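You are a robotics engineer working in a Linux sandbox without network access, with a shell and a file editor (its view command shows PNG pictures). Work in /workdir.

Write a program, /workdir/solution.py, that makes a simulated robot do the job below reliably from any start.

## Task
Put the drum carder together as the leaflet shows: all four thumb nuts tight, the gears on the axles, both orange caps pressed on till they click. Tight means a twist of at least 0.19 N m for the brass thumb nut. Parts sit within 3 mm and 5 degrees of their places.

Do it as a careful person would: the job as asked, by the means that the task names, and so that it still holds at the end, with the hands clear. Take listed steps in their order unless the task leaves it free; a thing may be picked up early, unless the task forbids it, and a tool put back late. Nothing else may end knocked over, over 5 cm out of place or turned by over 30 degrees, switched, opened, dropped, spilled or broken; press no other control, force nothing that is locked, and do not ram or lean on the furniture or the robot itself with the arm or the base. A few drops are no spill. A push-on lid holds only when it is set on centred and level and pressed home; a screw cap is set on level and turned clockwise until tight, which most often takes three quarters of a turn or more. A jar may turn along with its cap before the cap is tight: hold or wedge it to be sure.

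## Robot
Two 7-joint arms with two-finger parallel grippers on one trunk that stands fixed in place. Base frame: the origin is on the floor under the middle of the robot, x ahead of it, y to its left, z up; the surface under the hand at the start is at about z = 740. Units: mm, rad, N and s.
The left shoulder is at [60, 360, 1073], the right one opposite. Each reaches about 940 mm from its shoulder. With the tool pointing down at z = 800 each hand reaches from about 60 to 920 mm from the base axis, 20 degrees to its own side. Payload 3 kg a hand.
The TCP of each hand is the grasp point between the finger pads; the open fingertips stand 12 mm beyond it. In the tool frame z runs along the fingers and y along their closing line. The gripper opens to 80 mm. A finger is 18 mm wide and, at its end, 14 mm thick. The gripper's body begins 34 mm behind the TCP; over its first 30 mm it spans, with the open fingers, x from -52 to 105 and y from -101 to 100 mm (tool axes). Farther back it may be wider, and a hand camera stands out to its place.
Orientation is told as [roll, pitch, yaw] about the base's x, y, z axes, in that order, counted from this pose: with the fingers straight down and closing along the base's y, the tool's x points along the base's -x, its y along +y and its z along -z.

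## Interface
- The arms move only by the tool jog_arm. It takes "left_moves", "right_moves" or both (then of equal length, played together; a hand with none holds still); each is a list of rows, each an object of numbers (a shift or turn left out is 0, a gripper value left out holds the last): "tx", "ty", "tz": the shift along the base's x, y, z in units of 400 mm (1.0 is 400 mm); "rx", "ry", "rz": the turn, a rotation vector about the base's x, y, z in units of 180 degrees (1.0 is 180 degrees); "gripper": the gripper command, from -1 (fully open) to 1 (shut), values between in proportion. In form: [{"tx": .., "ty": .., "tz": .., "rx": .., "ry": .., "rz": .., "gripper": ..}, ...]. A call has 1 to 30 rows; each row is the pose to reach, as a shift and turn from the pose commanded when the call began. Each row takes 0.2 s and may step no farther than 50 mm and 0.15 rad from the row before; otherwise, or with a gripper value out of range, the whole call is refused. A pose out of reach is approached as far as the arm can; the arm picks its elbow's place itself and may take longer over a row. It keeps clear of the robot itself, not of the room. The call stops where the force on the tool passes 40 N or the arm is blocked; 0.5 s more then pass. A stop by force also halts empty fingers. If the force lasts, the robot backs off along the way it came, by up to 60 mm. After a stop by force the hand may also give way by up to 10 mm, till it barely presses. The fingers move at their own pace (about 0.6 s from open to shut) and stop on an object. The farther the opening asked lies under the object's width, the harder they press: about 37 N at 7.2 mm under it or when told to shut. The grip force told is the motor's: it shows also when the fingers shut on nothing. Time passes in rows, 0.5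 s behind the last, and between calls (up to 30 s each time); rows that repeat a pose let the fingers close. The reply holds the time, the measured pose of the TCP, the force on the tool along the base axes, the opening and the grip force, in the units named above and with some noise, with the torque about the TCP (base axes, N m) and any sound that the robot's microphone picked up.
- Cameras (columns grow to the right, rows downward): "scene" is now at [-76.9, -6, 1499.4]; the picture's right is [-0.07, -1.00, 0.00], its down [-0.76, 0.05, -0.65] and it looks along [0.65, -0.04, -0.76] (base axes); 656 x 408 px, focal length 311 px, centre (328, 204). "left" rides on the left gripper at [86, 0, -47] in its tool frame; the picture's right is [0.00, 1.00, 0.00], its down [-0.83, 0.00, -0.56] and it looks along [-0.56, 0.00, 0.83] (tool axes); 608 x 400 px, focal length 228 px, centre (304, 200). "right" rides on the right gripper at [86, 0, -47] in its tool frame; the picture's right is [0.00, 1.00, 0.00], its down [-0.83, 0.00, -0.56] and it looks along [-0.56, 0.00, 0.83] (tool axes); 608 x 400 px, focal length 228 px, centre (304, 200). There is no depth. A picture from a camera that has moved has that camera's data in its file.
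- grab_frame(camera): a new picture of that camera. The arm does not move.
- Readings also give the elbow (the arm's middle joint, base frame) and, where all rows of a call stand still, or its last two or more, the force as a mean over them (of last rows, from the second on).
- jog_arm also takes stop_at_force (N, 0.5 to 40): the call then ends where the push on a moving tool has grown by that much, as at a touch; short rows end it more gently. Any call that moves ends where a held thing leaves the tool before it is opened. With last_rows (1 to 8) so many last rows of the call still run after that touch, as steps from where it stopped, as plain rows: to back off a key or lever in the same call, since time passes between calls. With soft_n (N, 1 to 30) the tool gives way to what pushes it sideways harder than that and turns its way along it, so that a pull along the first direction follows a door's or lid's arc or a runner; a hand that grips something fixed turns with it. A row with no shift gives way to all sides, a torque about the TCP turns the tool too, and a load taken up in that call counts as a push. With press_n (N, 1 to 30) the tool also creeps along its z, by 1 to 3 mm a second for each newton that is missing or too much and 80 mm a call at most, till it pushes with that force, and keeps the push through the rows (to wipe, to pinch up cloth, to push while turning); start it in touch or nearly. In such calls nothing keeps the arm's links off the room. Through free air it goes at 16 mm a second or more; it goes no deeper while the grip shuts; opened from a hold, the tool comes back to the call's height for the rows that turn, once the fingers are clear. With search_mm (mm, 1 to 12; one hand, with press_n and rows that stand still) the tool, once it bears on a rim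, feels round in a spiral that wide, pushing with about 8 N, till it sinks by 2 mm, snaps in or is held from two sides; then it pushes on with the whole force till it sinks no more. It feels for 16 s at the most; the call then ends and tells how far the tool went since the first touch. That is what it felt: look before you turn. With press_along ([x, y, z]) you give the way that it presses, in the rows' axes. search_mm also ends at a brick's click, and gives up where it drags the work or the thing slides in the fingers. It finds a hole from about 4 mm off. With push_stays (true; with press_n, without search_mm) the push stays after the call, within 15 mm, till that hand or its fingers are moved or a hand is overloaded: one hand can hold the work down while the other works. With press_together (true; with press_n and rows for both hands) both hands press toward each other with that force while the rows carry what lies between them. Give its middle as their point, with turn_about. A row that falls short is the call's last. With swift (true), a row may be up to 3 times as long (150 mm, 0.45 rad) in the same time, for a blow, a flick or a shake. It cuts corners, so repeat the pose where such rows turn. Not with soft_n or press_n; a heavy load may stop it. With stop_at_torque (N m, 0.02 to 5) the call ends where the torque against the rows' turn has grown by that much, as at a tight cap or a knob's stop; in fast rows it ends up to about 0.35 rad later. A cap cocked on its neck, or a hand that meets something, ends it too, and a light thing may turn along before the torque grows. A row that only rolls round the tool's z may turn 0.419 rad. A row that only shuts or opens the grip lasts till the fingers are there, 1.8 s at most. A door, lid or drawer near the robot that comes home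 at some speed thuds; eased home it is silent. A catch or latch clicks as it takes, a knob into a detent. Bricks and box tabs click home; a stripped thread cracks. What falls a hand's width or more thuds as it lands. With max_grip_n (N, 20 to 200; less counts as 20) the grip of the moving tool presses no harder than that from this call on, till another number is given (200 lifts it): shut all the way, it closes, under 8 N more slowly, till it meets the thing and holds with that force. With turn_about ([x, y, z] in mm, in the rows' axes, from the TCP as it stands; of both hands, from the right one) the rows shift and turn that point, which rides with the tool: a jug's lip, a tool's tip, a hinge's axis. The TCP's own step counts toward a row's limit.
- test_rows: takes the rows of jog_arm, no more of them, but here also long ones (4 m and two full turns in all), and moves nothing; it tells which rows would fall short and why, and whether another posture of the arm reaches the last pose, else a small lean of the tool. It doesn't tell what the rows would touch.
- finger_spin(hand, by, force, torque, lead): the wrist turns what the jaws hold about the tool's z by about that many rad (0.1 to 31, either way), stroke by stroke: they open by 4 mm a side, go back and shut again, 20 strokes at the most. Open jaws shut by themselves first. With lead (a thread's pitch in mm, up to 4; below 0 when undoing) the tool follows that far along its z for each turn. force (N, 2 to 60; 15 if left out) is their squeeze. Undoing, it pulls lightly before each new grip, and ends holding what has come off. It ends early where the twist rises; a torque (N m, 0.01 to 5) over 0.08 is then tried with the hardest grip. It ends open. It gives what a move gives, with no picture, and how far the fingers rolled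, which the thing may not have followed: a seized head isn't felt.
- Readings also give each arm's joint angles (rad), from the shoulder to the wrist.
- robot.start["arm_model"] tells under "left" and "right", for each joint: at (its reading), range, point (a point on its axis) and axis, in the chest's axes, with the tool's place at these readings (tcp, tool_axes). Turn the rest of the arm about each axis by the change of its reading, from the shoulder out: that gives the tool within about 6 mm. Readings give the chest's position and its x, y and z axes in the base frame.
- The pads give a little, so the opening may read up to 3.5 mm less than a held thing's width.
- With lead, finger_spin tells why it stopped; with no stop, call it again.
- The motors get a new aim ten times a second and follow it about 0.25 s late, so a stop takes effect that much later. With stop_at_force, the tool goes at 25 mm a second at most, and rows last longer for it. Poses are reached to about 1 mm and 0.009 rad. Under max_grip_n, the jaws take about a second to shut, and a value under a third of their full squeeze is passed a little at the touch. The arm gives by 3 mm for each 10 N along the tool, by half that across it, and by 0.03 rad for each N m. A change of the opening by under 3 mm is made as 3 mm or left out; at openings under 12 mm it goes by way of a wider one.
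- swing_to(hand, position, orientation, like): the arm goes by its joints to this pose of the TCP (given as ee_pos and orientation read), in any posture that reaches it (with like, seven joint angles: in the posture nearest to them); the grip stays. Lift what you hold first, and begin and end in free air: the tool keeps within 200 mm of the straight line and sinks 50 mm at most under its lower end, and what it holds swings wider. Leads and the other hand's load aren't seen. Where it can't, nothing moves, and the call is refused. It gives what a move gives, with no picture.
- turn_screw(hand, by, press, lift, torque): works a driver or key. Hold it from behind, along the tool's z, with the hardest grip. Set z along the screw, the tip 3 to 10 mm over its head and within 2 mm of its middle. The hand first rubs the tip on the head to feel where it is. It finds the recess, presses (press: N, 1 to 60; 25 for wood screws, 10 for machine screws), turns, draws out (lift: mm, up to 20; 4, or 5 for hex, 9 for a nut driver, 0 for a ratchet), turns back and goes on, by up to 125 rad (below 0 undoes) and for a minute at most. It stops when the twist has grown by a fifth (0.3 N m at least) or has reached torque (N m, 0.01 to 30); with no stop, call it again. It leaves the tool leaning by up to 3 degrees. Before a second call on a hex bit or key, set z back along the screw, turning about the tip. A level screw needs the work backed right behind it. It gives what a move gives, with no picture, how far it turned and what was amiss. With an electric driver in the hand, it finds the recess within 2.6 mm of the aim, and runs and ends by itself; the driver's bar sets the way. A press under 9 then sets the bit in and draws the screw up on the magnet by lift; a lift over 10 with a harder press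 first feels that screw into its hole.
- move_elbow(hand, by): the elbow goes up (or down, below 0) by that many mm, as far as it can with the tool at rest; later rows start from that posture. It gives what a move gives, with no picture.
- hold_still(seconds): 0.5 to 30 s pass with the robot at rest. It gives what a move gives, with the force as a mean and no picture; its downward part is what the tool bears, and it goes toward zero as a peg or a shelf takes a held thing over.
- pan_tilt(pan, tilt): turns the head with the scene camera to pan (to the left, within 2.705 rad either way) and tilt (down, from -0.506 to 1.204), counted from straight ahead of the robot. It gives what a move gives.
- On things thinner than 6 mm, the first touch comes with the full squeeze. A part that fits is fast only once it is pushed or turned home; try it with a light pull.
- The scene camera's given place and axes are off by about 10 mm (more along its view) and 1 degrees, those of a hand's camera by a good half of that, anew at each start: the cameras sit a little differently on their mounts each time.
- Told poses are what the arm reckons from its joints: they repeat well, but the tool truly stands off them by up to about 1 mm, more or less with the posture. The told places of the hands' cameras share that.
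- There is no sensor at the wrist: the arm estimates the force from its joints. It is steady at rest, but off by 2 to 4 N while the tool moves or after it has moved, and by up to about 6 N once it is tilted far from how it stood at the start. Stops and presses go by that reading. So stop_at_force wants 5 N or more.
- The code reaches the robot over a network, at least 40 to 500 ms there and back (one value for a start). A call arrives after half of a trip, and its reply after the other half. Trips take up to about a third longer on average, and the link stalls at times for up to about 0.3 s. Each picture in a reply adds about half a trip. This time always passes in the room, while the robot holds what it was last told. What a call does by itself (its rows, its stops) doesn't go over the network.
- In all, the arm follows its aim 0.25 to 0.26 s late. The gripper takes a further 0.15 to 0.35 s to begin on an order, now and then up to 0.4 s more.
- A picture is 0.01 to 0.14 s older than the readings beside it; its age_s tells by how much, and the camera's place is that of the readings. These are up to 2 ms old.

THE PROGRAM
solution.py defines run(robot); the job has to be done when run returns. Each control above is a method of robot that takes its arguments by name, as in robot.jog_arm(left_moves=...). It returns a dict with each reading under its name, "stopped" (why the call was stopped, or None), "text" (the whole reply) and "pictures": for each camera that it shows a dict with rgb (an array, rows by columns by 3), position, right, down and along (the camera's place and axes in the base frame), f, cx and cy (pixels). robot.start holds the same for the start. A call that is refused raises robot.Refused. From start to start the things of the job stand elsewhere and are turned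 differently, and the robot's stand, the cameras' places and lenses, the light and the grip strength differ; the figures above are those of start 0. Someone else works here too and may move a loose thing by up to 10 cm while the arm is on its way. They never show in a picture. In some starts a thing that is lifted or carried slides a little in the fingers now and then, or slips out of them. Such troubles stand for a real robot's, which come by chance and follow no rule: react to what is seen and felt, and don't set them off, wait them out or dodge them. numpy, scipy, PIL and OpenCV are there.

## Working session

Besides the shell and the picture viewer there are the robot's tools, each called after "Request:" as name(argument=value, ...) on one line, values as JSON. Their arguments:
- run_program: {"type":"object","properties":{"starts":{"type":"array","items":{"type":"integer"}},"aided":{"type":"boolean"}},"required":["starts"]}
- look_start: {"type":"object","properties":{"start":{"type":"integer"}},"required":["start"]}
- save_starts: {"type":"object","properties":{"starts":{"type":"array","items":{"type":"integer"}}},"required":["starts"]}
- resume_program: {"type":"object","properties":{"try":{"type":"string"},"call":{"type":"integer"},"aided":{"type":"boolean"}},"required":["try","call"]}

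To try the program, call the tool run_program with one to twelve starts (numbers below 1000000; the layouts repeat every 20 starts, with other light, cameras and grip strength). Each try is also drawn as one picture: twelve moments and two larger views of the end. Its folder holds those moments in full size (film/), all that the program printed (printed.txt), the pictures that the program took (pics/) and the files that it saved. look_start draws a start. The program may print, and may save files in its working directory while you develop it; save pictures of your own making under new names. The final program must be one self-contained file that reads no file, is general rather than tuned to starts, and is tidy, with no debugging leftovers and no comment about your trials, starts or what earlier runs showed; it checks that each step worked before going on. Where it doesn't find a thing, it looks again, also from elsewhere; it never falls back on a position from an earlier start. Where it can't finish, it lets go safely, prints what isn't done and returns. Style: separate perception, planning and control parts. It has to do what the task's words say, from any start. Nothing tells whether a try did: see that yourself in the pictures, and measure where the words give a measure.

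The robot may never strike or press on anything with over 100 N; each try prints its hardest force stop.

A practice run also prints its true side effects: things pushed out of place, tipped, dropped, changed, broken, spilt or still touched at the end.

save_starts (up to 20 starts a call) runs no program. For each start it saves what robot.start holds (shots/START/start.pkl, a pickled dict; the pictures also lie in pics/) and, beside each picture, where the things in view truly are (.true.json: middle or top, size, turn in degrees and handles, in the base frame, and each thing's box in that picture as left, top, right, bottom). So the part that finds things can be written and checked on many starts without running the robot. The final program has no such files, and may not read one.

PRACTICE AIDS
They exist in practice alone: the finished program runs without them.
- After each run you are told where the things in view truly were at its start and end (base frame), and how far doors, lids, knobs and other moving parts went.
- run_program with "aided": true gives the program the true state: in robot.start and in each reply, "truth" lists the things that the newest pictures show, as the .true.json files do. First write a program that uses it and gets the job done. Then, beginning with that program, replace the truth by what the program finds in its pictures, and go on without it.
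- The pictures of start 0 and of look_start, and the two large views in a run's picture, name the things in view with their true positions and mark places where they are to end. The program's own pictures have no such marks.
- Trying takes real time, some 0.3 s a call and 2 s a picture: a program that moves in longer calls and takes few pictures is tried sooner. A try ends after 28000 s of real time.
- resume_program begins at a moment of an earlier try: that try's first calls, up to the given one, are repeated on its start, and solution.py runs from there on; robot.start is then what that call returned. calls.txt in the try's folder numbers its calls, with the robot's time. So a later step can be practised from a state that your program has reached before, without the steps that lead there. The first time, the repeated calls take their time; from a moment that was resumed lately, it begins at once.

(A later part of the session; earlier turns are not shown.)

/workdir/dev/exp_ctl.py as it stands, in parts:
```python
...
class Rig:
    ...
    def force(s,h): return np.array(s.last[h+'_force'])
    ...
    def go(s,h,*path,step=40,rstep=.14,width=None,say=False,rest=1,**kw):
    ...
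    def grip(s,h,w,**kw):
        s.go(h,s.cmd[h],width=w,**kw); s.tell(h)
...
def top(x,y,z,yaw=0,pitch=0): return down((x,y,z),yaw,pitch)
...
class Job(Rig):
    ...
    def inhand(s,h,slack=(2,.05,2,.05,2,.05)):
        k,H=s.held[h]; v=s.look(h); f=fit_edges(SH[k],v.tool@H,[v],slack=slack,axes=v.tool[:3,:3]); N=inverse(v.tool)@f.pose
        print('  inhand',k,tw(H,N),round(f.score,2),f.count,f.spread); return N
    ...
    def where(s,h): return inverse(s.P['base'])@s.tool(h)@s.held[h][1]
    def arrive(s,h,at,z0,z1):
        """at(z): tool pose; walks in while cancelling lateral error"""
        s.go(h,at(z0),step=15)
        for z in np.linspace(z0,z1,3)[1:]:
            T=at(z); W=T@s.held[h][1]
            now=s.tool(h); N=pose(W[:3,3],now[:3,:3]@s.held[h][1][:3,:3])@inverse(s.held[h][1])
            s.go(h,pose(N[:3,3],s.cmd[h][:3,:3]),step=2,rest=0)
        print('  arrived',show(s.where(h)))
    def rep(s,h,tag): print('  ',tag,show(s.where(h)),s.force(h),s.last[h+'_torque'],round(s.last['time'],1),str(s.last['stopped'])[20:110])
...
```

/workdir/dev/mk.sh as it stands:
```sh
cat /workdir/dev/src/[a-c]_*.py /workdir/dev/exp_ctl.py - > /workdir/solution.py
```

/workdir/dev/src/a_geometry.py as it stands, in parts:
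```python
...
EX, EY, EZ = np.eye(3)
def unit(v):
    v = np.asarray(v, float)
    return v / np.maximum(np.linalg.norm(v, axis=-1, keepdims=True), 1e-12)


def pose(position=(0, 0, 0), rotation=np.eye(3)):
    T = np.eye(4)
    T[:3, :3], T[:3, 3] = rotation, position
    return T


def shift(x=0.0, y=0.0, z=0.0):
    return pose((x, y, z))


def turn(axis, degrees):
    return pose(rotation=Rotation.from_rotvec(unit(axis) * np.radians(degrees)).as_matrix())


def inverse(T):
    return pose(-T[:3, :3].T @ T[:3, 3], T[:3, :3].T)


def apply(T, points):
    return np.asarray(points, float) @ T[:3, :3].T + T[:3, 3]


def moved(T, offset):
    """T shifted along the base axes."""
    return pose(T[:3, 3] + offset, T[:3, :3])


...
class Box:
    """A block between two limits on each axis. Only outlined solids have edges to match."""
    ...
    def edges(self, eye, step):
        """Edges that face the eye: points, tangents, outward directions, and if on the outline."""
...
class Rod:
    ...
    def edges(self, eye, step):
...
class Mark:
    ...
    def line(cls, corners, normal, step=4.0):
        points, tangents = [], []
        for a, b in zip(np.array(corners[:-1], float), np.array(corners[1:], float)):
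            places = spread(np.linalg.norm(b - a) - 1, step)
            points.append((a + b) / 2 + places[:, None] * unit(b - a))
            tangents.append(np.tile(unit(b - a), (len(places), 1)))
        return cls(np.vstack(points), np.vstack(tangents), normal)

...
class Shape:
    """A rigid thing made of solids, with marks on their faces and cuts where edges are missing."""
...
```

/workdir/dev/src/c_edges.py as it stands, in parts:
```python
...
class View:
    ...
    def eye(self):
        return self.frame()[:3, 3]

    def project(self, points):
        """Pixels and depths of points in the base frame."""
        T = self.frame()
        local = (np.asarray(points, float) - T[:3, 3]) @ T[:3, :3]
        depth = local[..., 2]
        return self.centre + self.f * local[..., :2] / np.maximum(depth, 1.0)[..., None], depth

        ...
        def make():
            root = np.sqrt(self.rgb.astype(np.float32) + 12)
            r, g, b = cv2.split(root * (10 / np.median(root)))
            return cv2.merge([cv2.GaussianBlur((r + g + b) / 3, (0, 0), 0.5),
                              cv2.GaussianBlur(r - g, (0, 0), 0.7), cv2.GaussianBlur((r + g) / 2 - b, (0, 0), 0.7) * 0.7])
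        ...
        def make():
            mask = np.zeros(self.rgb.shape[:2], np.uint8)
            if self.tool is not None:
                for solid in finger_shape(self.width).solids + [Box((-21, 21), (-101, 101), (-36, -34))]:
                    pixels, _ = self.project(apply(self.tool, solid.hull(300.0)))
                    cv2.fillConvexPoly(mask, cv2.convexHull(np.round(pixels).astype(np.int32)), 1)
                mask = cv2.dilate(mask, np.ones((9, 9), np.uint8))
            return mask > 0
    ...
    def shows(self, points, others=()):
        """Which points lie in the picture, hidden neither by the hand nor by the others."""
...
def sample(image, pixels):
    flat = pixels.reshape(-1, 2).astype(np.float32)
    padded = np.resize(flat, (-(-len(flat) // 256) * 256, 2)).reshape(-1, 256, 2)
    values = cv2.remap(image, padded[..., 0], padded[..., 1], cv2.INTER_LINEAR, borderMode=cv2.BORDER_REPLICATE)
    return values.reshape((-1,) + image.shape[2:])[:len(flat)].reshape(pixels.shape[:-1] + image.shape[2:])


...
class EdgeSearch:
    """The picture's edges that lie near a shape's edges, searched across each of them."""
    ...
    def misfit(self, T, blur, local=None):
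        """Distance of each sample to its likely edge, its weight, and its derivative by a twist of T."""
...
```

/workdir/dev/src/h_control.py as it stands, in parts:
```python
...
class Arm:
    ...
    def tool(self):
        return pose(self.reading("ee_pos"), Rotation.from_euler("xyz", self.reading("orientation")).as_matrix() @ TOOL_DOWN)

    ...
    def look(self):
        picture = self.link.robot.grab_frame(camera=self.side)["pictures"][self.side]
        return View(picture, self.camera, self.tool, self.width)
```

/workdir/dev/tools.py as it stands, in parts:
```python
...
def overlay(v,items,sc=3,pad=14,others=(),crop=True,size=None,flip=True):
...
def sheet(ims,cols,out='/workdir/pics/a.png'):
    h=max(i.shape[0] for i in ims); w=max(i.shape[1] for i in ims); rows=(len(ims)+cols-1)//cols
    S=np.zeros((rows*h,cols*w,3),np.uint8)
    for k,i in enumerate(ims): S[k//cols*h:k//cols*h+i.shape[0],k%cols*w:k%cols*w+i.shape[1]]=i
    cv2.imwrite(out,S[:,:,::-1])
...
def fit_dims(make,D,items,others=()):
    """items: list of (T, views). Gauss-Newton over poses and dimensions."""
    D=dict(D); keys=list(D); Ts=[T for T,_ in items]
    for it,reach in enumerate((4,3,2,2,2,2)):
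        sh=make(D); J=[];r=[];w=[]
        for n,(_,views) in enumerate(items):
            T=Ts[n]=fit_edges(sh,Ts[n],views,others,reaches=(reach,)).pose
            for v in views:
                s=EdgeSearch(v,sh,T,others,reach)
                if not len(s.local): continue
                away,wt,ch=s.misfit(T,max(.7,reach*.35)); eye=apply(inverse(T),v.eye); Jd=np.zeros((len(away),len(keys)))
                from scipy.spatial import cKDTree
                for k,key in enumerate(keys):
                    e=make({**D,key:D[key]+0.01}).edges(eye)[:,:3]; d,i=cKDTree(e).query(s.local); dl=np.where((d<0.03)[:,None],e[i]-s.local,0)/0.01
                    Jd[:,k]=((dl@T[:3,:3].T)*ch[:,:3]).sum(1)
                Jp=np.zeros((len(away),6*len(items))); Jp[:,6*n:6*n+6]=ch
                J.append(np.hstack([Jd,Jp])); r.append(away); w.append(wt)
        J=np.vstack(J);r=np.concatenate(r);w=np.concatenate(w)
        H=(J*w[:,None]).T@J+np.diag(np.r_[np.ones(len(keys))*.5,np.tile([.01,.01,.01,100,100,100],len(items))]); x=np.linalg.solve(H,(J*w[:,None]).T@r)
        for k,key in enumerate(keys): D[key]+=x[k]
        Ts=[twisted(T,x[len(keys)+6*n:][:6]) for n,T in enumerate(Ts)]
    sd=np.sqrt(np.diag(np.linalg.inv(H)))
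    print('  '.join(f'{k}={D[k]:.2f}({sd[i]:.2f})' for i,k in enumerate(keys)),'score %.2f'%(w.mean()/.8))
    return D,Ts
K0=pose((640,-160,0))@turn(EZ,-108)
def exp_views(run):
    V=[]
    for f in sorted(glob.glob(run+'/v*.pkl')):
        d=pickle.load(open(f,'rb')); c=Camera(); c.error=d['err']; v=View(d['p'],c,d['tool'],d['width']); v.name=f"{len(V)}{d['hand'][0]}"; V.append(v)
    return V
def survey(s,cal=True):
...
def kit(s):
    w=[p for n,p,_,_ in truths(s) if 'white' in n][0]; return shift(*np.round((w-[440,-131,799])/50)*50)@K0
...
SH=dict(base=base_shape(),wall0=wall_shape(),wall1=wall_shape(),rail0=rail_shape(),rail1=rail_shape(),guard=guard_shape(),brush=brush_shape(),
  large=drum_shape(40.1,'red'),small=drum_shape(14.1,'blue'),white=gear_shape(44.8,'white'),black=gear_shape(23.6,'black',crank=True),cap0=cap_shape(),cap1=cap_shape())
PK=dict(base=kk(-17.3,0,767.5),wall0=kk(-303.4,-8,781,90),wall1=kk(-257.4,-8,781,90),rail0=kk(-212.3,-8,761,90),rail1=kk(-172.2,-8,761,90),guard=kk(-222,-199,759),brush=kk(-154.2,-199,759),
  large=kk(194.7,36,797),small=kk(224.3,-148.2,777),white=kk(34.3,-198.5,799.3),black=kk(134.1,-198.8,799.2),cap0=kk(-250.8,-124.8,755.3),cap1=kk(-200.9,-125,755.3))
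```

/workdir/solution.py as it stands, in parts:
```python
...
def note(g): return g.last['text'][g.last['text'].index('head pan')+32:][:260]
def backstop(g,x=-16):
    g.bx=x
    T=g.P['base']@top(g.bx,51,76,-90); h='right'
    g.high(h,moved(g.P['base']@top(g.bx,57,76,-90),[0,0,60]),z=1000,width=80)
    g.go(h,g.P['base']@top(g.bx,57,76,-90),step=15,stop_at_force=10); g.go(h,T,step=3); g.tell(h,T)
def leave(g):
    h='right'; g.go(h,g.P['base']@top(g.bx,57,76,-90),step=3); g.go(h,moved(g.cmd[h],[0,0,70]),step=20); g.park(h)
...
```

View /workdir/pics/a.png

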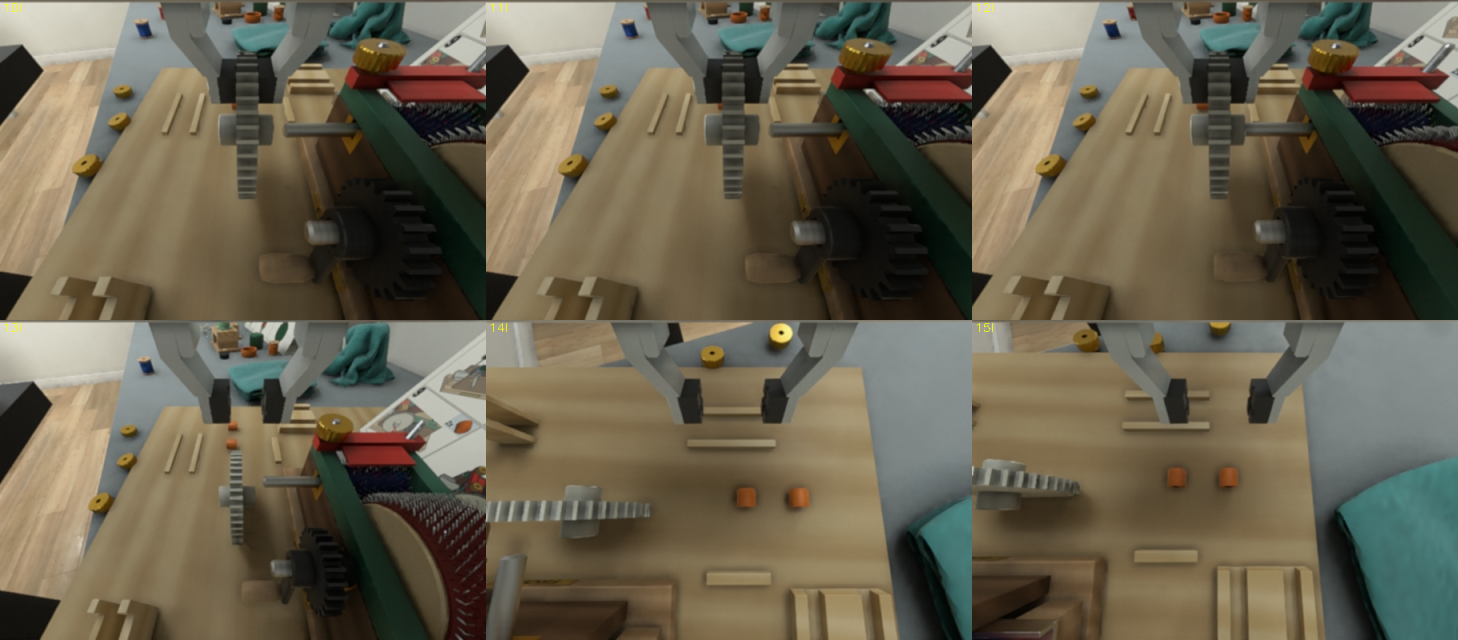

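```bash
cd /workdir; python - <<'E'
s=open('dev/m1.txt').read()
s=s.replace("G=turn(EY,5)@top(0,0,37,180)","G=turn(EY,-50)@top(0,0,37,180)")
a=s.index("    S=pose((g.seat['small']@shift(0,S[1,3],0))"); b=s.index("    g.grip(h,18); g.held")
s=s[:a]+'''    S=shift((g.seat['small']@shift(0,-90,0))[0,3],-59,57); g.inhand(h); backstop(g,15); g.arrive(h,at,56,51)
    depth=lambda:(g.where(h)[:3,3]-S[:3,3])@-EY
    st=g.go(h,moved(g.cmd[h],B@EY*(depth()-12)),step=3,stop_at_force=6); g.rep(h,'descend')
    if st:
        g.go(h,g.cmd[h],rest=2,press_n=5,search_mm=3,press_along=list(B@EY)); g.rep(h,'search'); print('     R',g.force('right')); g.look(h)
        g.go(h,moved(g.cmd[h],B@EY*(depth()-12)),step=3,stop_at_force=6); g.rep(h,'descend')
    assert depth()<20
    g.grip(h,22); W=g.tool(h)@g.held[h][1]; leave(g); d=depth()
    g.go(h,*[W@turn(EY,a)@top(0,0,39,180) for a in (-40,-30,-20,-10,0,8)]); g.grip(h,0)
    st=g.go(h,moved(g.cmd[h],B@EY*(d+2)),step=3,stop_at_force=6); print('home',(inverse(g.P['base'])@g.tool(h))[:3,3],st is not None); g.look(h)
'''+s[b:]
s=s.replace("print(g.force('right'),note(g))","print(g.force('right'),note(g)) if note(g).strip() else 0")
open('dev/m1.txt','w').write(s)
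E
sh dev/mk.sh < dev/m1.txt; python -c "import solution"
```

```text
(no output)
```

Request:
resume_program(try="023_start0", call=377)

```text
start 0: the program ran to its end; ended at 999 s after 169 calls; force stops 1, the hardest at 45 N; side effects: none; picture: runs/026_start0/film.png
truly, at the start (base frame, mm): carder side wall middle [727.0, 132.0, 781.0], turned -18.0 degrees; green bearing rail middle [698.0, 46.0, 761.0], turned -18.0 degrees; carder side wall middle [712.0, 88.0, 781.0], turned -18.0 degrees; green bearing rail middle [686.0, 8.0, 761.0], turned -18.0 degrees; carder feed chute middle [541.0, 177.0, 769.0], turned -108.0 degrees; large carding drum middle [589.0, -349.0, 797.0], turned -108.0 degrees; small carding drum middle [405.0, -320.0, 777.0], turned -108.0 degrees; packer brush bar middle [500.0, 52.0, 759.0], turned -108.0 degrees; red drum guard middle [516.0, 104.0, 759.0], turned -108.0 degrees; large white gear middle [440.0, -131.0, 799.0], turned -108.0 degrees; black crank gear middle [395.0, -222.0, 787.0], turned -108.0 degrees; brass thumb nut middle [396.0, 17.0, 748.0], turned -128.0 degrees; brass thumb nut middle [422.0, 87.0, 748.0], turned -174.0 degrees; brass thumb nut middle [419.0, 170.0, 747.0], turned 180.0 degrees; brass thumb nut middle [494.0, -218.0, 754.0], turned -161.0 degrees; orange axle cap middle [599.0, 118.0, 755.0], turned -108.0 degrees
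truly, at the end (base frame, mm): carder side wall middle [624.0, -141.0, 799.0], turned -107.0 degrees; green bearing rail middle [689.0, -161.0, 836.0], turned -107.0 degrees; carder side wall middle [690.0, -161.0, 799.0], turned -108.0 degrees; green bearing rail middle [625.0, -142.0, 836.0], turned -107.0 degrees; carder feed chute middle [684.0, -63.0, 790.0], turned -107.0 degrees; large carding drum middle [629.0, -162.0, 824.0], turned -108.0 degrees; small carding drum middle [650.0, -96.0, 824.0], turned -107.0 degrees; packer brush bar middle [635.0, -220.0, 848.0], turned -107.0 degrees; red drum guard middle [676.0, -89.0, 848.0], turned -107.0 degrees; large white gear middle [614.0, -86.0, 823.0], turned -107.0 degrees; black crank gear middle [581.0, -146.0, 811.0], turned -108.0 degrees; brass thumb nut middle [396.0, 17.0, 748.0], turned -128.0 degrees; brass thumb nut middle [422.0, 87.0, 748.0], turned -174.0 degrees; brass thumb nut middle [419.0, 170.0, 747.0], turned 180.0 degrees; brass thumb nut middle [647.0, -69.0, 860.0], turned 176.0 degrees; orange axle cap middle [569.0, -142.0, 824.0], turned -108.0 degrees
-0.   -0.    0.16] 0.84 158 [0.1  0.11 0.26 0.1  0.01 0.82]
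  at [-0.18 -0.52  0.13 -0.01 -0.03 -0.24]
t=931.0 left err [594.7 118.1 763.2] zyx [-18.08 -25.04 180.  ] F [-0.9, -0.6, -0.3] M [0.13, -0.18, 0.06] w 16.1 37.1  {}
  grasp err [ 0.11 -0.5   0.08  0.1  -0.04 -0.22]
t=934.2 left err [594.6 118.2 913.4] zyx [-18.08 -25.04 180.  ] F [-0.9, -0.9, -2.0] M [0.04, -0.25, 0.08] w 16.1 36.7  {}
  inhand cap0 [-1.09  0.01  0.71 -0.    0.9   0.  ] 0.88 35 [0.81 0.05 0.59 0.05 0.91 0.05]
  fit base [ 0.57 -1.46 -0.05 -0.04 -0.07  1.1 ] 0.51 160 [0.17 0.21 0.22 0.09 0.08 0.12]
  fit black [ 0.25  1.01 -0.37 -0.4  -1.24 -1.14] 0.36 393 [0.13 0.13 0.4  0.27 0.01 0.28]
  seat black [ 17.55 -60.02  58.12] zyx [ -1.42 -11.98   1.32]
  inhand cap0 [-0.7   0.02  0.18 -0.    0.34  0.  ] 0.69 37 [0.87 0.05 0.64 0.05 0.94 0.05]
t=961.2 right err [ 6.84 -2.37 19.36  2.76 -2.11 -0.27] F [1.5, -6.4, 29.4] M [1.6, -0.42, -0.21] w 79.4 0.1  {}
  arrived [  17.36 -102.22   58.16] zyx [-0.32  0.19 -0.17]
== saved cap hover at 964.8
   touch [ 17.53 -83.76  58.14] zyx [-0.32  0.19 -0.29] [-1.1  1.1 -2.4] [-0.04, -0.19, 0.03] 967.9 
   push [ 17.79 -82.    57.83] zyx [-0.32  0.19 -0.29] [-0.9  1.7 -2.4] [-0.02, -0.27, 0.07] 969.4 
   push [ 18.09 -81.05  57.92] zyx [-0.28  0.29 -0.29] [-3.3  3.7 -2.1] [0.05, -0.27, -0.03] 970.5 
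   push [ 18.13 -80.53  57.71] zyx [-0.33  0.29 -0.4 ] [-7.1  5.9 -0.9] [0.07, -0.23, 0.01] 971.6 
   push [ 17.79 -79.81  57.6 ] zyx [-0.33  0.29 -0.46] [-11.3   8.9   0.5] [0.08, -0.16, -0.05] 972.8 
[ 2.3 -5.2 28.8] heard: snap
   push [ 18.18 -78.53  57.59] zyx [-0.17  0.39 -0.57] [-14.7  10.6   0.8] [0.08, -0.16, 0.02] 973.9 
   push [ 19.3  -77.43  57.68] zyx [-0.05  0.29 -0.57] [-16.3  10.2   0.9] [0.14, -0.25, 0.16] 975.0 
   push [ 19.99 -76.36  57.57] zyx [ 0.07  0.29 -0.57] [-18.    9.2   0.9] [0.11, -0.18, 0.28] 976.2 
   push [ 20.74 -75.06  57.56] zyx [ 0.02  0.19 -0.57] [-18.9   8.    0.9] [0.01, -0.17, 0.27] 977.3 
   push [ 20.71 -74.97  57.56] zyx [ 0.02  0.19 -0.57] [-18.6   7.9   0.9] [0.01, -0.16, 0.27] 978.5 
   push [ 20.78 -74.84  57.55] zyx [ 0.02  0.19 -0.57] [-18.5   7.8   0.7] [0.0, -0.17, 0.26] 979.6 
   push [ 20.79 -74.84  57.45] zyx [-0.09  0.19 -0.57] [-18.2   7.4   0.6] [0.02, -0.16, 0.27] 980.8 
   push [ 20.75 -74.75  57.45] zyx [-0.09  0.19 -0.57] [-18.1   7.4   0.6] [0.01, -0.17, 0.26] 982.0 
t=985.0 left err [ 568.2 -140.7  830.7] zyx [-18.31 -24.98 180.  ] F [-0.9, 0.2, -0.9] M [-0.04, -0.27, 0.05] w 34.1 0.2  {}
```

```bash
cd /workdir; sed -n 7,60p runs/026_start0/printed.txt | cut -c1-170; cat > /tmp/t.py <<'E'
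exec(open('dev/tools.py').read())
V=exp_views('runs/026_start0'); print(len(V))
ims=[cv2.resize(cv2.putText(v.rgb[::-1,::-1].copy(),v.name,(3,14),0,.5,(255,255,0),1),None,fx=.8,fy=.8,interpolation=cv2.INTER_AREA) for v in V]
n=len(V); sheet([ims[i] for i in (n-25,n-24,n-23,n-17,n-16,n-13,n-10,n-2,n-1)],3,'pics/a.png')
E
python /tmp/t.py
```

```text
  inhand white [-1.07 -0.04  0.62 -0.01 -0.   -0.03] 0.9 78 [0.32 0.04 0.3  0.05 2.   0.05]
  fit base [-1.5  -0.83 -0.05 -0.04 -0.07  0.28] 0.75 326 [0.13 0.13 0.16 0.07 0.07 0.07]
  fit small [ 0.69 -0.46  1.87 -0.43 -1.35  0.04] 0.71 260 [0.13 0.23 0.35 0.44 0.01 0.14]
  seat small [-50.77   0.81  58.36] zyx [ 0.04 -0.    1.41]
  inhand white [-0.96 -0.01  0.14  0.   -0.    0.  ] 0.9 79 [0.33 0.04 0.31 0.05 2.   0.05]
t=796.1 right err [ 1.56 -0.79  0.93  0.36 -0.1  -0.03] F [5.8, -0.6, -1.0] M [0.15, 0.05, 0.22] w 79.7 0.0  {}
  arrived [ -50.4  -109.73   58.22] zyx [-0.11 -0.09 -0.39]
   descend [ -50.7  -107.44   58.01] zyx [-0.02 -0.09 -0.32] [-1.2  1.7 -2.5] [-0.04, 0.14, 0.0] 800.8 ft hand): the force on the tool changed by as much as was asked; th
   search [-49.72 -69.7   61.09] zyx [0.52 0.03 0.27] [-1.6  1.5 -2.4] [-0.13, 0.12, 0.09] 810.8 ft hand): it sank and bears again, or is held from two sides; the command
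     R [ 1.5 -0.1  0.5]
   descend [-49.7  -70.72  61.09] zyx [0.59 0.03 0.23] [-0.9  1.2 -2.4] [-0.11, 0.14, -0.02] 812.3 
t=813.7 left err [600.2 -47.9 852.1] zyx [-107.98  -50.59 -179.03] F [-3.6, 4.1, -0.5] M [-0.25, -0.01, 0.13] w 21.4 0.1  {}
t=827.8 left err [590.4 -80.1 865.9] zyx [-107.01    7.68 -179.6 ] F [0.2, 0.3, -0.4] M [-0.04, -0.07, 0.05] w 9.9 36.9  {}
home [-45.31 -57.29 100.58] False
t=831.4 left err [603.3 -84.2 866.1] zyx [-107.01    7.68 -179.6 ] F [-2.3, 0.3, -1.1] M [0.02, -0.22, -0.01] w 17.7 0.1  {}
== saved white at 833.2
PICK cap1 left [(1.5, 'board'), (9.7, 'cap0'), (46.2, 'small')] 455
  fit cap1 [-0.11  0.36 -0.09 -0.   -0.01 -0.82] 0.88 155 [0.1  0.11 0.26 0.1  0.01 0.82]
  at [ 0.19  0.25 -0.01 -0.13 -0.05 -0.23]
t=853.5 left err [579.5  71.6 763.1] zyx [-19.   -25.1  179.89] F [-0.6, 0.1, -1.4] M [0.02, -0.17, 0.01] w 16.1 37.0  {}
  grasp err [-0.1   0.27 -0.05  0.19 -0.09 -0.16]
t=856.8 left err [578.4  71.6 912.4] zyx [-19.  -25.1 180. ] F [-0.6, -0.4, -1.8] M [0.12, -0.26, -0.03] w 16.1 36.4  {}
  inhand cap1 [-0.55 -0.01  1.4   0.    0.26 -0.  ] 0.81 37 [0.82 0.05 0.61 0.05 0.92 0.05]
  fit base [ 2.11 -0.92 -0.09 -0.09  0.01 -1.32] 0.75 151 [0.14 0.15 0.17 0.07 0.07 0.08]
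  fit white [-2.83 -0.3   3.93  0.28  0.82  0.74] 0.7 451 [0.08 0.08 0.23 0.1  0.01 0.1 ]
  seat white [-49.48 -61.56  60.93] zyx [ 0.75  0.01 -0.86]
  inhand cap1 [-1.35  0.01  1.16 -0.    0.46  0.  ] 0.85 36 [0.82 0.05 0.61 0.05 0.95 0.05]
t=882.6 right err [ 2.24 -1.26  1.67  0.48 -0.01 -0.03] F [0.5, -1.0, -0.7] M [0.17, 0.04, 0.01] w 80.0 0.0  {}
  arrived [ -49.46 -102.12   60.81] zyx [-0.11 -0.25  0.14]
== saved cap hover at 886.1
   touch [-49.98 -87.28  59.04] zyx [-0.11 -0.25  0.08] [-2.1  1.8 -2.9] [-0.12, -0.33, 0.03] 889.3 eft hand): the force on the tool changed by as much as was asked; the 
   push [-49.91 -87.17  58.93] zyx [-0.11 -0.25 -0.03] [-7.2  5.1 -1.6] [-0.13, -0.34, 0.06] 890.8 
   push [-49.99 -86.99  58.93] zyx [-0.08 -0.19 -0.14] [-13.    7.2  -0.1] [-0.12, -0.31, 0.08] 891.9 
   push [-50.23 -85.71  59.21] zyx [-0.08 -0.19 -0.26] [-14.9   8.4   0.9] [-0.13, -0.23, 0.07] 893.1 
   push [-50.14 -84.43  59.1 ] zyx [-0.2  -0.2  -0.37] [-16.1   9.    0.1] [-0.03, -0.21, 0.09] 894.3 
   push [-50.02 -83.32  58.99] zyx [-0.09 -0.09 -0.37] [-19.6  10.3   1.3] [0.05, -0.34, 0.1] 895.5 
   push [-49.62 -82.03  59.08] zyx [-0.21 -0.09 -0.43] [-21.2  11.4   0. ] [0.04, -0.35, 0.1] 896.7 
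   push [-49.57 -80.94  59.08] zyx [-0.21 -0.09 -0.37] [-23.1  12.5   2.2] [0.01, -0.3, 0.1] 897.9 
   push [-49.52 -79.56  59.17] zyx [-0.21 -0.09 -0.43] [-24.4  13.2   1.2] [-0.06, -0.3, -0.01] 899.1 
[12.5 -4.5 -2.1] heard: snap
   push [-49.18 -78.39  58.96] zyx [-0.32 -0.09 -0.43] [-26.8  12.9   2.1] [0.03, -0.25, 0.08] 900.2 
   push [-48.98 -77.17  58.85] zyx [-0.32 -0.09 -0.55] [-30.   14.9   3.5] [0.0, -0.14, 0.14] 901.4 
t=904.4 left err [587.  -71.9 832.4] zyx [-18.77 -25.27 179.48] F [-1.1, -0.2, -0.5] M [0.08, -0.27, 0.03] w 34.1 0.1  {}
PICK cap0 left [(1.5, 'board'), (9.3, 'cap1'), (73.4, 'white')] 447
  fit cap0 [-0.02  0.2  -0.03 -0.   -0.    0.16] 0.84 158 [0.1  0.11 0.26 0.1  0.01 0.82]
  at [-0.18 -0.52  0.13 -0.01 -0.03 -0.24]
t=931.0 left err [594.7 118.1 763.2] zyx [-18.08 -25.04 180.  ] F [-0.9, -0.6, -0.3] M [0.13, -0.18, 0.06] w 16.1 37.1  {}
  grasp err [ 0.11 -0.5   0.08  0.1  -0.04 -0.22]
t=934.2 left err [594.6 118.2 913.4] zyx [-18.08 -25.04 180.  ] F [-0.9, -0.9, -2.0] M [0.04, -0.25, 0.08] w 16.1 36.7  {}
  inhand cap0 [-1.09  0.01  0.71 -0.    0.9   0.  ] 0.88 35 [0.81 0.05 0.59 0.05 0.91 0.05]
  fit base [ 0.57 -1.46 -0.05 -0.04 -0.07  1.1 ] 0.51 160 [0.17 0.21 0.22 0.09 0.08 0.12]
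  fit black [ 0.25  1.01 -0.37 -0.4  -1.24 -1.14] 0.36 393 [0.13 0.13 0.4  0.27 0.01 0.28]
  seat black [ 17.55 -60.02  58.12] zyx [ -1.42 -11.98   1.32]
  inhand cap0 [-0.7   0.02  0.18 -0.    0.34  0.  ] 0.69 37 [0.87 0.05 0.64 0.05 0.94 0.05]
47
```

View /workdir/pics/a.png

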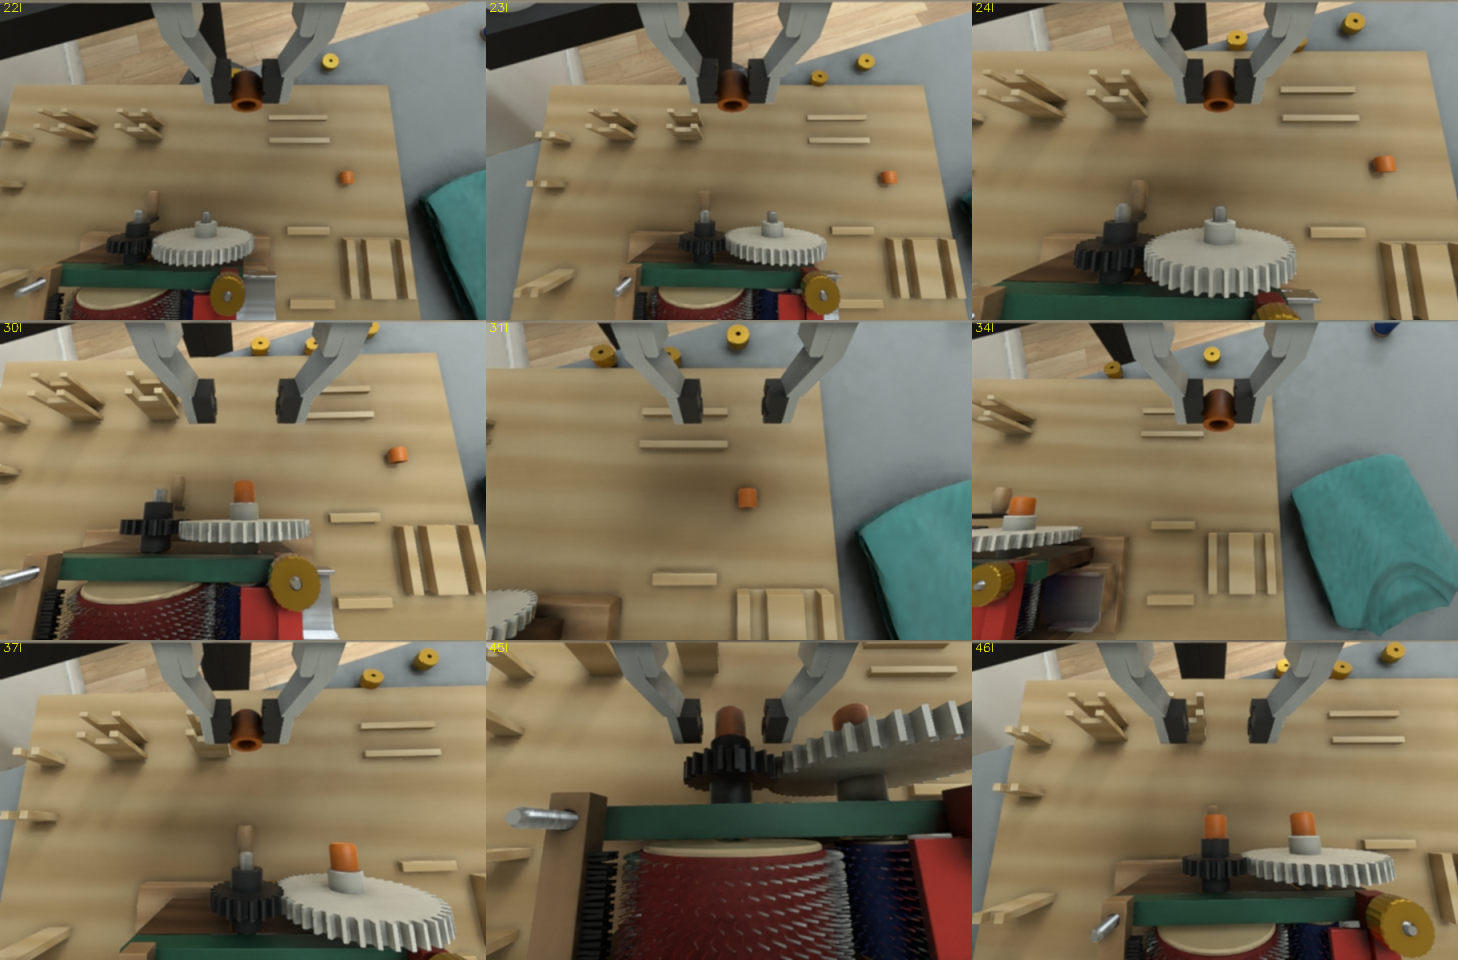

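```bash
cd /workdir; grep -n "snap" -r runs/026_start0/calls.txt | head -3; cat > /tmp/t.py <<'E'
exec(open('dev/tools.py').read())
# orthophoto of the emptied board, kit frame, from the experiment views
V=[]
for r in ('023','024','026'): V+=exp_views(f'runs/{r}_start0')
def ortho(V,K,z,u=(-380,320),v=(-290,140),px=2,others=()):
    U,W=np.meshgrid(np.arange(u[0],u[1],1/px),np.arange(v[1],v[0],-1/px)); P=apply(K,np.stack([U,W,np.full_like(U,z)],-1)).reshape(-1,3)
    acc=np.zeros((len(P),3)); ws=np.zeros(len(P))
    for vw in V:
        ok=vw.shows(P); pix,d=vw.project(P); ray=unit(P-vw.eye); w=ok*np.clip(-ray[:,2],0,1)**24/np.maximum(d,50)**2+1e-30
        acc+=w[:,None]*sample(vw.rgb.astype(np.float32),pix); ws+=w
    im=(acc/ws[:,None]).reshape(U.shape+(3,)).clip(0,255).astype(np.uint8).copy()
    for a in range(-350,u[1],50): cv2.line(im,((a-u[0])*px,0),((a-u[0])*px,8),(0,255,255)); cv2.putText(im,str(a),((a-u[0])*px+2,18),0,.4,(0,255,255))
    for b in range(-250,v[1],50): cv2.line(im,(0,(v[1]-b)*px),(8,(v[1]-b)*px),(0,255,255)); cv2.putText(im,str(b),(10,(v[1]-b)*px),0,.4,(0,255,255))
    return im
sheet([ortho(V[::2],K0,750)],1)
E
python /tmp/t.py
```

```text
(no output)
```

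View /workdir/pics/a.png

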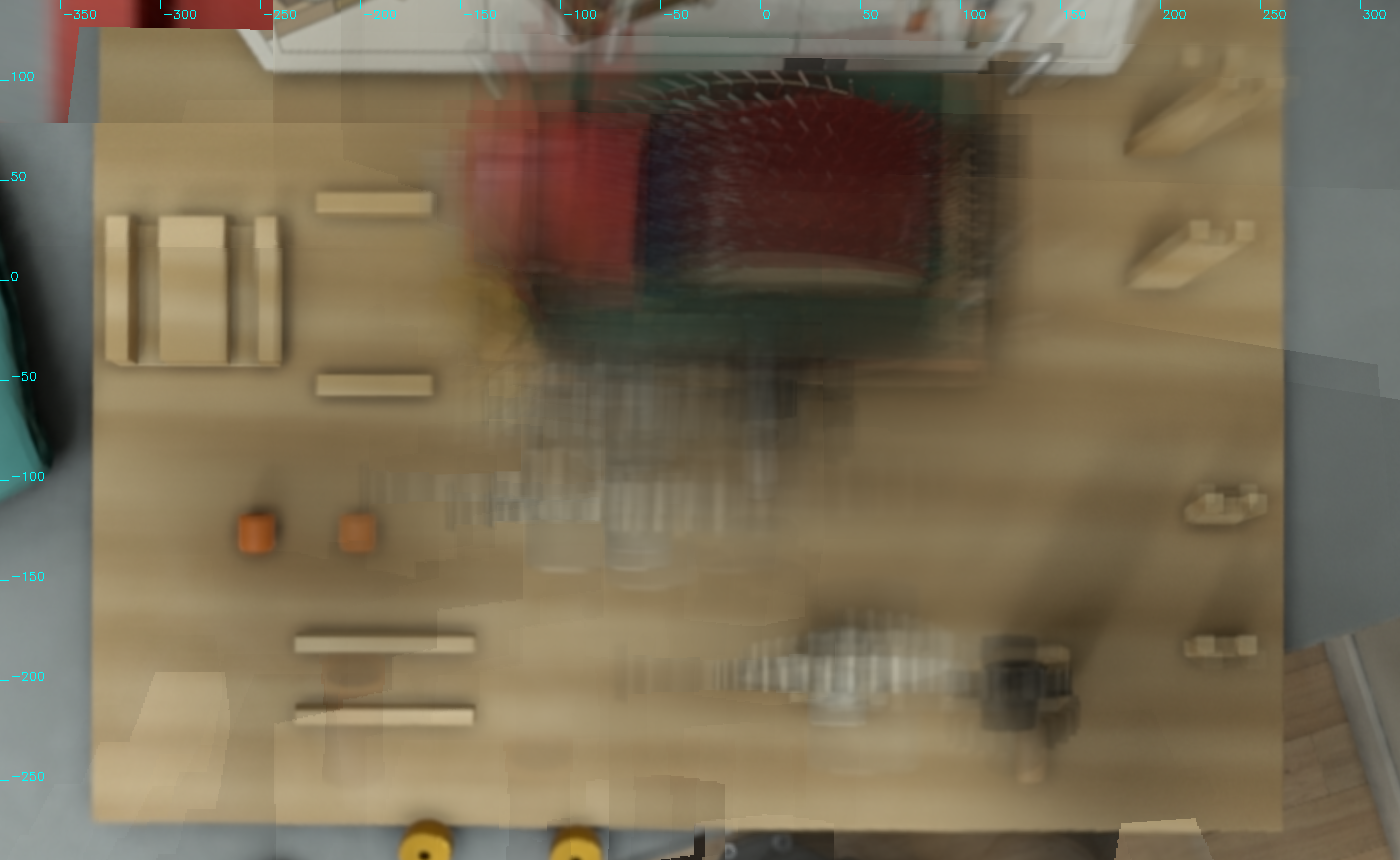

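```bash
cd /workdir; cat > /tmp/t.py <<'E'
exec(open('dev/tools.py').read())
V=[]
for r in ('023','024','026'): V+=exp_views(f'runs/{r}_start0')
oth=[(Shape([Box((-130,130),(-110,60),(-20,110))]),K0@shift(-17,0,767))]
def go(name,make,D,T,views,others=oth):
    print(name,end=': '); 
    keys=list(D); 
    from scipy.spatial import cKDTree
    for reach in (6,4,3,2,2,2):
        sh=make(D); J=[];r=[];w=[]
        for v in views:
            s=EdgeSearch(v,sh,T,others,reach)
            if not len(s.local): continue
            away,wt,ch=s.misfit(T,max(.7,reach*.35)); eye=apply(inverse(T),v.eye); Jd=np.zeros((len(away),len(keys)))
            for k,key in enumerate(keys):
                e=make({**D,key:D[key]+0.01}).edges(eye)[:,:3]; d,i=cKDTree(e).query(s.local); dl=np.where((d<0.03)[:,None],e[i]-s.local,0)/0.01
                Jd[:,k]=((dl@T[:3,:3].T)*ch[:,:3]).sum(1)
            J.append(Jd); r.append(away); w.append(wt)
        J=np.vstack(J);r=np.concatenate(r);w=np.concatenate(w)
        H=(J*w[:,None]).T@J+np.eye(len(keys))*.5; x=np.linalg.solve(H,(J*w[:,None]).T@r)
        for k,key in enumerate(keys): D[key]+=x[k]
    print(' '.join(f'{k}={D[k]:.1f}' for k in keys),'score %.2f'%(w.mean()/.8)); return make(D)
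class B2(Shape):
    def __init__(s,solids,step=4.0): s.solids=solids; s.body=solids; s.marks=[]; s.cuts=[]; s.step=step
W=V[::2]
items=[]
items.append(go('wallrack',lambda D:B2([Box((D['c']+s*D['a'],D['c']+s*D['b']),(D['v0'],D['v1']),(747,D['h'])) for s in (-1,1)]+[Box((D['c']-D['m'],D['c']+D['m']),(D['v0'],D['v1']),(747,D['h']))]),dict(c=-281,a=31.5,b=42,m=15,v0=-43,v1=28,h=760),K0,W))
items.append(go('railsl',lambda D:B2([Box((D['u0'],D['u1']),(D['c']+s*D['a'],D['c']+s*D['b']),(747,754)) for s in (-1,1)]),dict(u0=-221,u1=-164,c=-7,a=41,b=50),K0,W))
items.append(go('barsl',lambda D:B2([Box((D['u0'],D['u1']),(D['c']+s*D['a'],D['c']+s*D['b']),(747,754)) for s in (-1,1)]),dict(u0=-232,u1=-143,c=-199,a=14,b=22),K0,W))
def cradle(D): return B2([x for s in (-1,1) for x in [Box((D['u']-D['w'],D['u']+D['w']),(D['v']+s*D['a'],D['v']+s*D['b']),(747,D['h']))]+[Box((D['u']+t*D['i'],D['u']+t*D['w']),(D['v']+s*D['a'],D['v']+s*D['b']),(D['h'],D['t'])) for t in (-1,1)]],3.)
items.append(go('large',cradle,dict(u=195,v=35,w=14,a=29,b=38,h=792,i=6,t=801),K0,W))
items.append(go('small',cradle,dict(u=224.5,v=-149,w=14,a=29,b=38,h=772,i=6,t=781),K0,W))
W2=exp_views('runs/026_start0')[22:]
items.append(go('white',cradle,dict(u=34.3,v=-198.5,w=19,a=6,b=13,h=788,i=11.5,t=799),K0,W2))
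items.append(go('black',cradle,dict(u=134.1,v=-198.5,w=19,a=6,b=13,h=788,i=11.5,t=799),K0,W2))
for s in (102,108,113):
    S=survey(s); K=kit(s)
    go('board',lambda D:B2([Box((D['u0'],D['u1']),(D['v0'],D['v1']),(740,747))],12.),dict(u0=-334,u1=262,v0=-272,v1=272),K,S,[(SH[k],K@PK[k]) for k in SH]+[(Shape([Box((-245,190),(0,150),(0,1))]),K@shift(0,100,747)@turn(EX,60)@shift(0,0,0))])
sheet([overlay(v,[(i,K0) for i in items],sc=1.3,crop=False,others=oth) for v in (V[6],W2[1])],2)
E
python /tmp/t.py
```

```text
wallrack: c=-281.1 a=30.5 b=41.1 m=15.7 v0=-42.2 v1=27.7 h=760.2 score 0.83
railsl: u0=-221.5 u1=-164.1 c=-6.8 a=41.3 b=49.4 score 0.82
barsl: u0=-232.1 u1=-143.1 c=-198.7 a=14.2 b=21.6 score 0.85
large: u=196.6 v=33.6 w=12.8 a=29.0 b=36.7 h=793.6 i=5.9 t=799.4 score 0.76
small: u=225.6 v=-150.6 w=12.8 a=29.2 b=36.9 h=773.2 i=5.5 t=779.2 score 0.76
white: u=35.6 v=-197.2 w=18.8 a=7.5 b=13.2 h=787.7 i=11.4 t=800.5 score 0.77
black: u=135.9 v=-197.7 w=18.8 a=7.5 b=13.0 h=787.1 i=11.6 t=800.3 score 0.75
board: u0=-335.5 u1=264.6 v0=-275.0 v1=272.3 score 0.85
board: u0=-335.2 u1=262.3 v0=-274.6 v1=273.9 score 0.84
board: u0=-337.3 u1=262.0 v0=-275.4 v1=274.0 score 0.84
```

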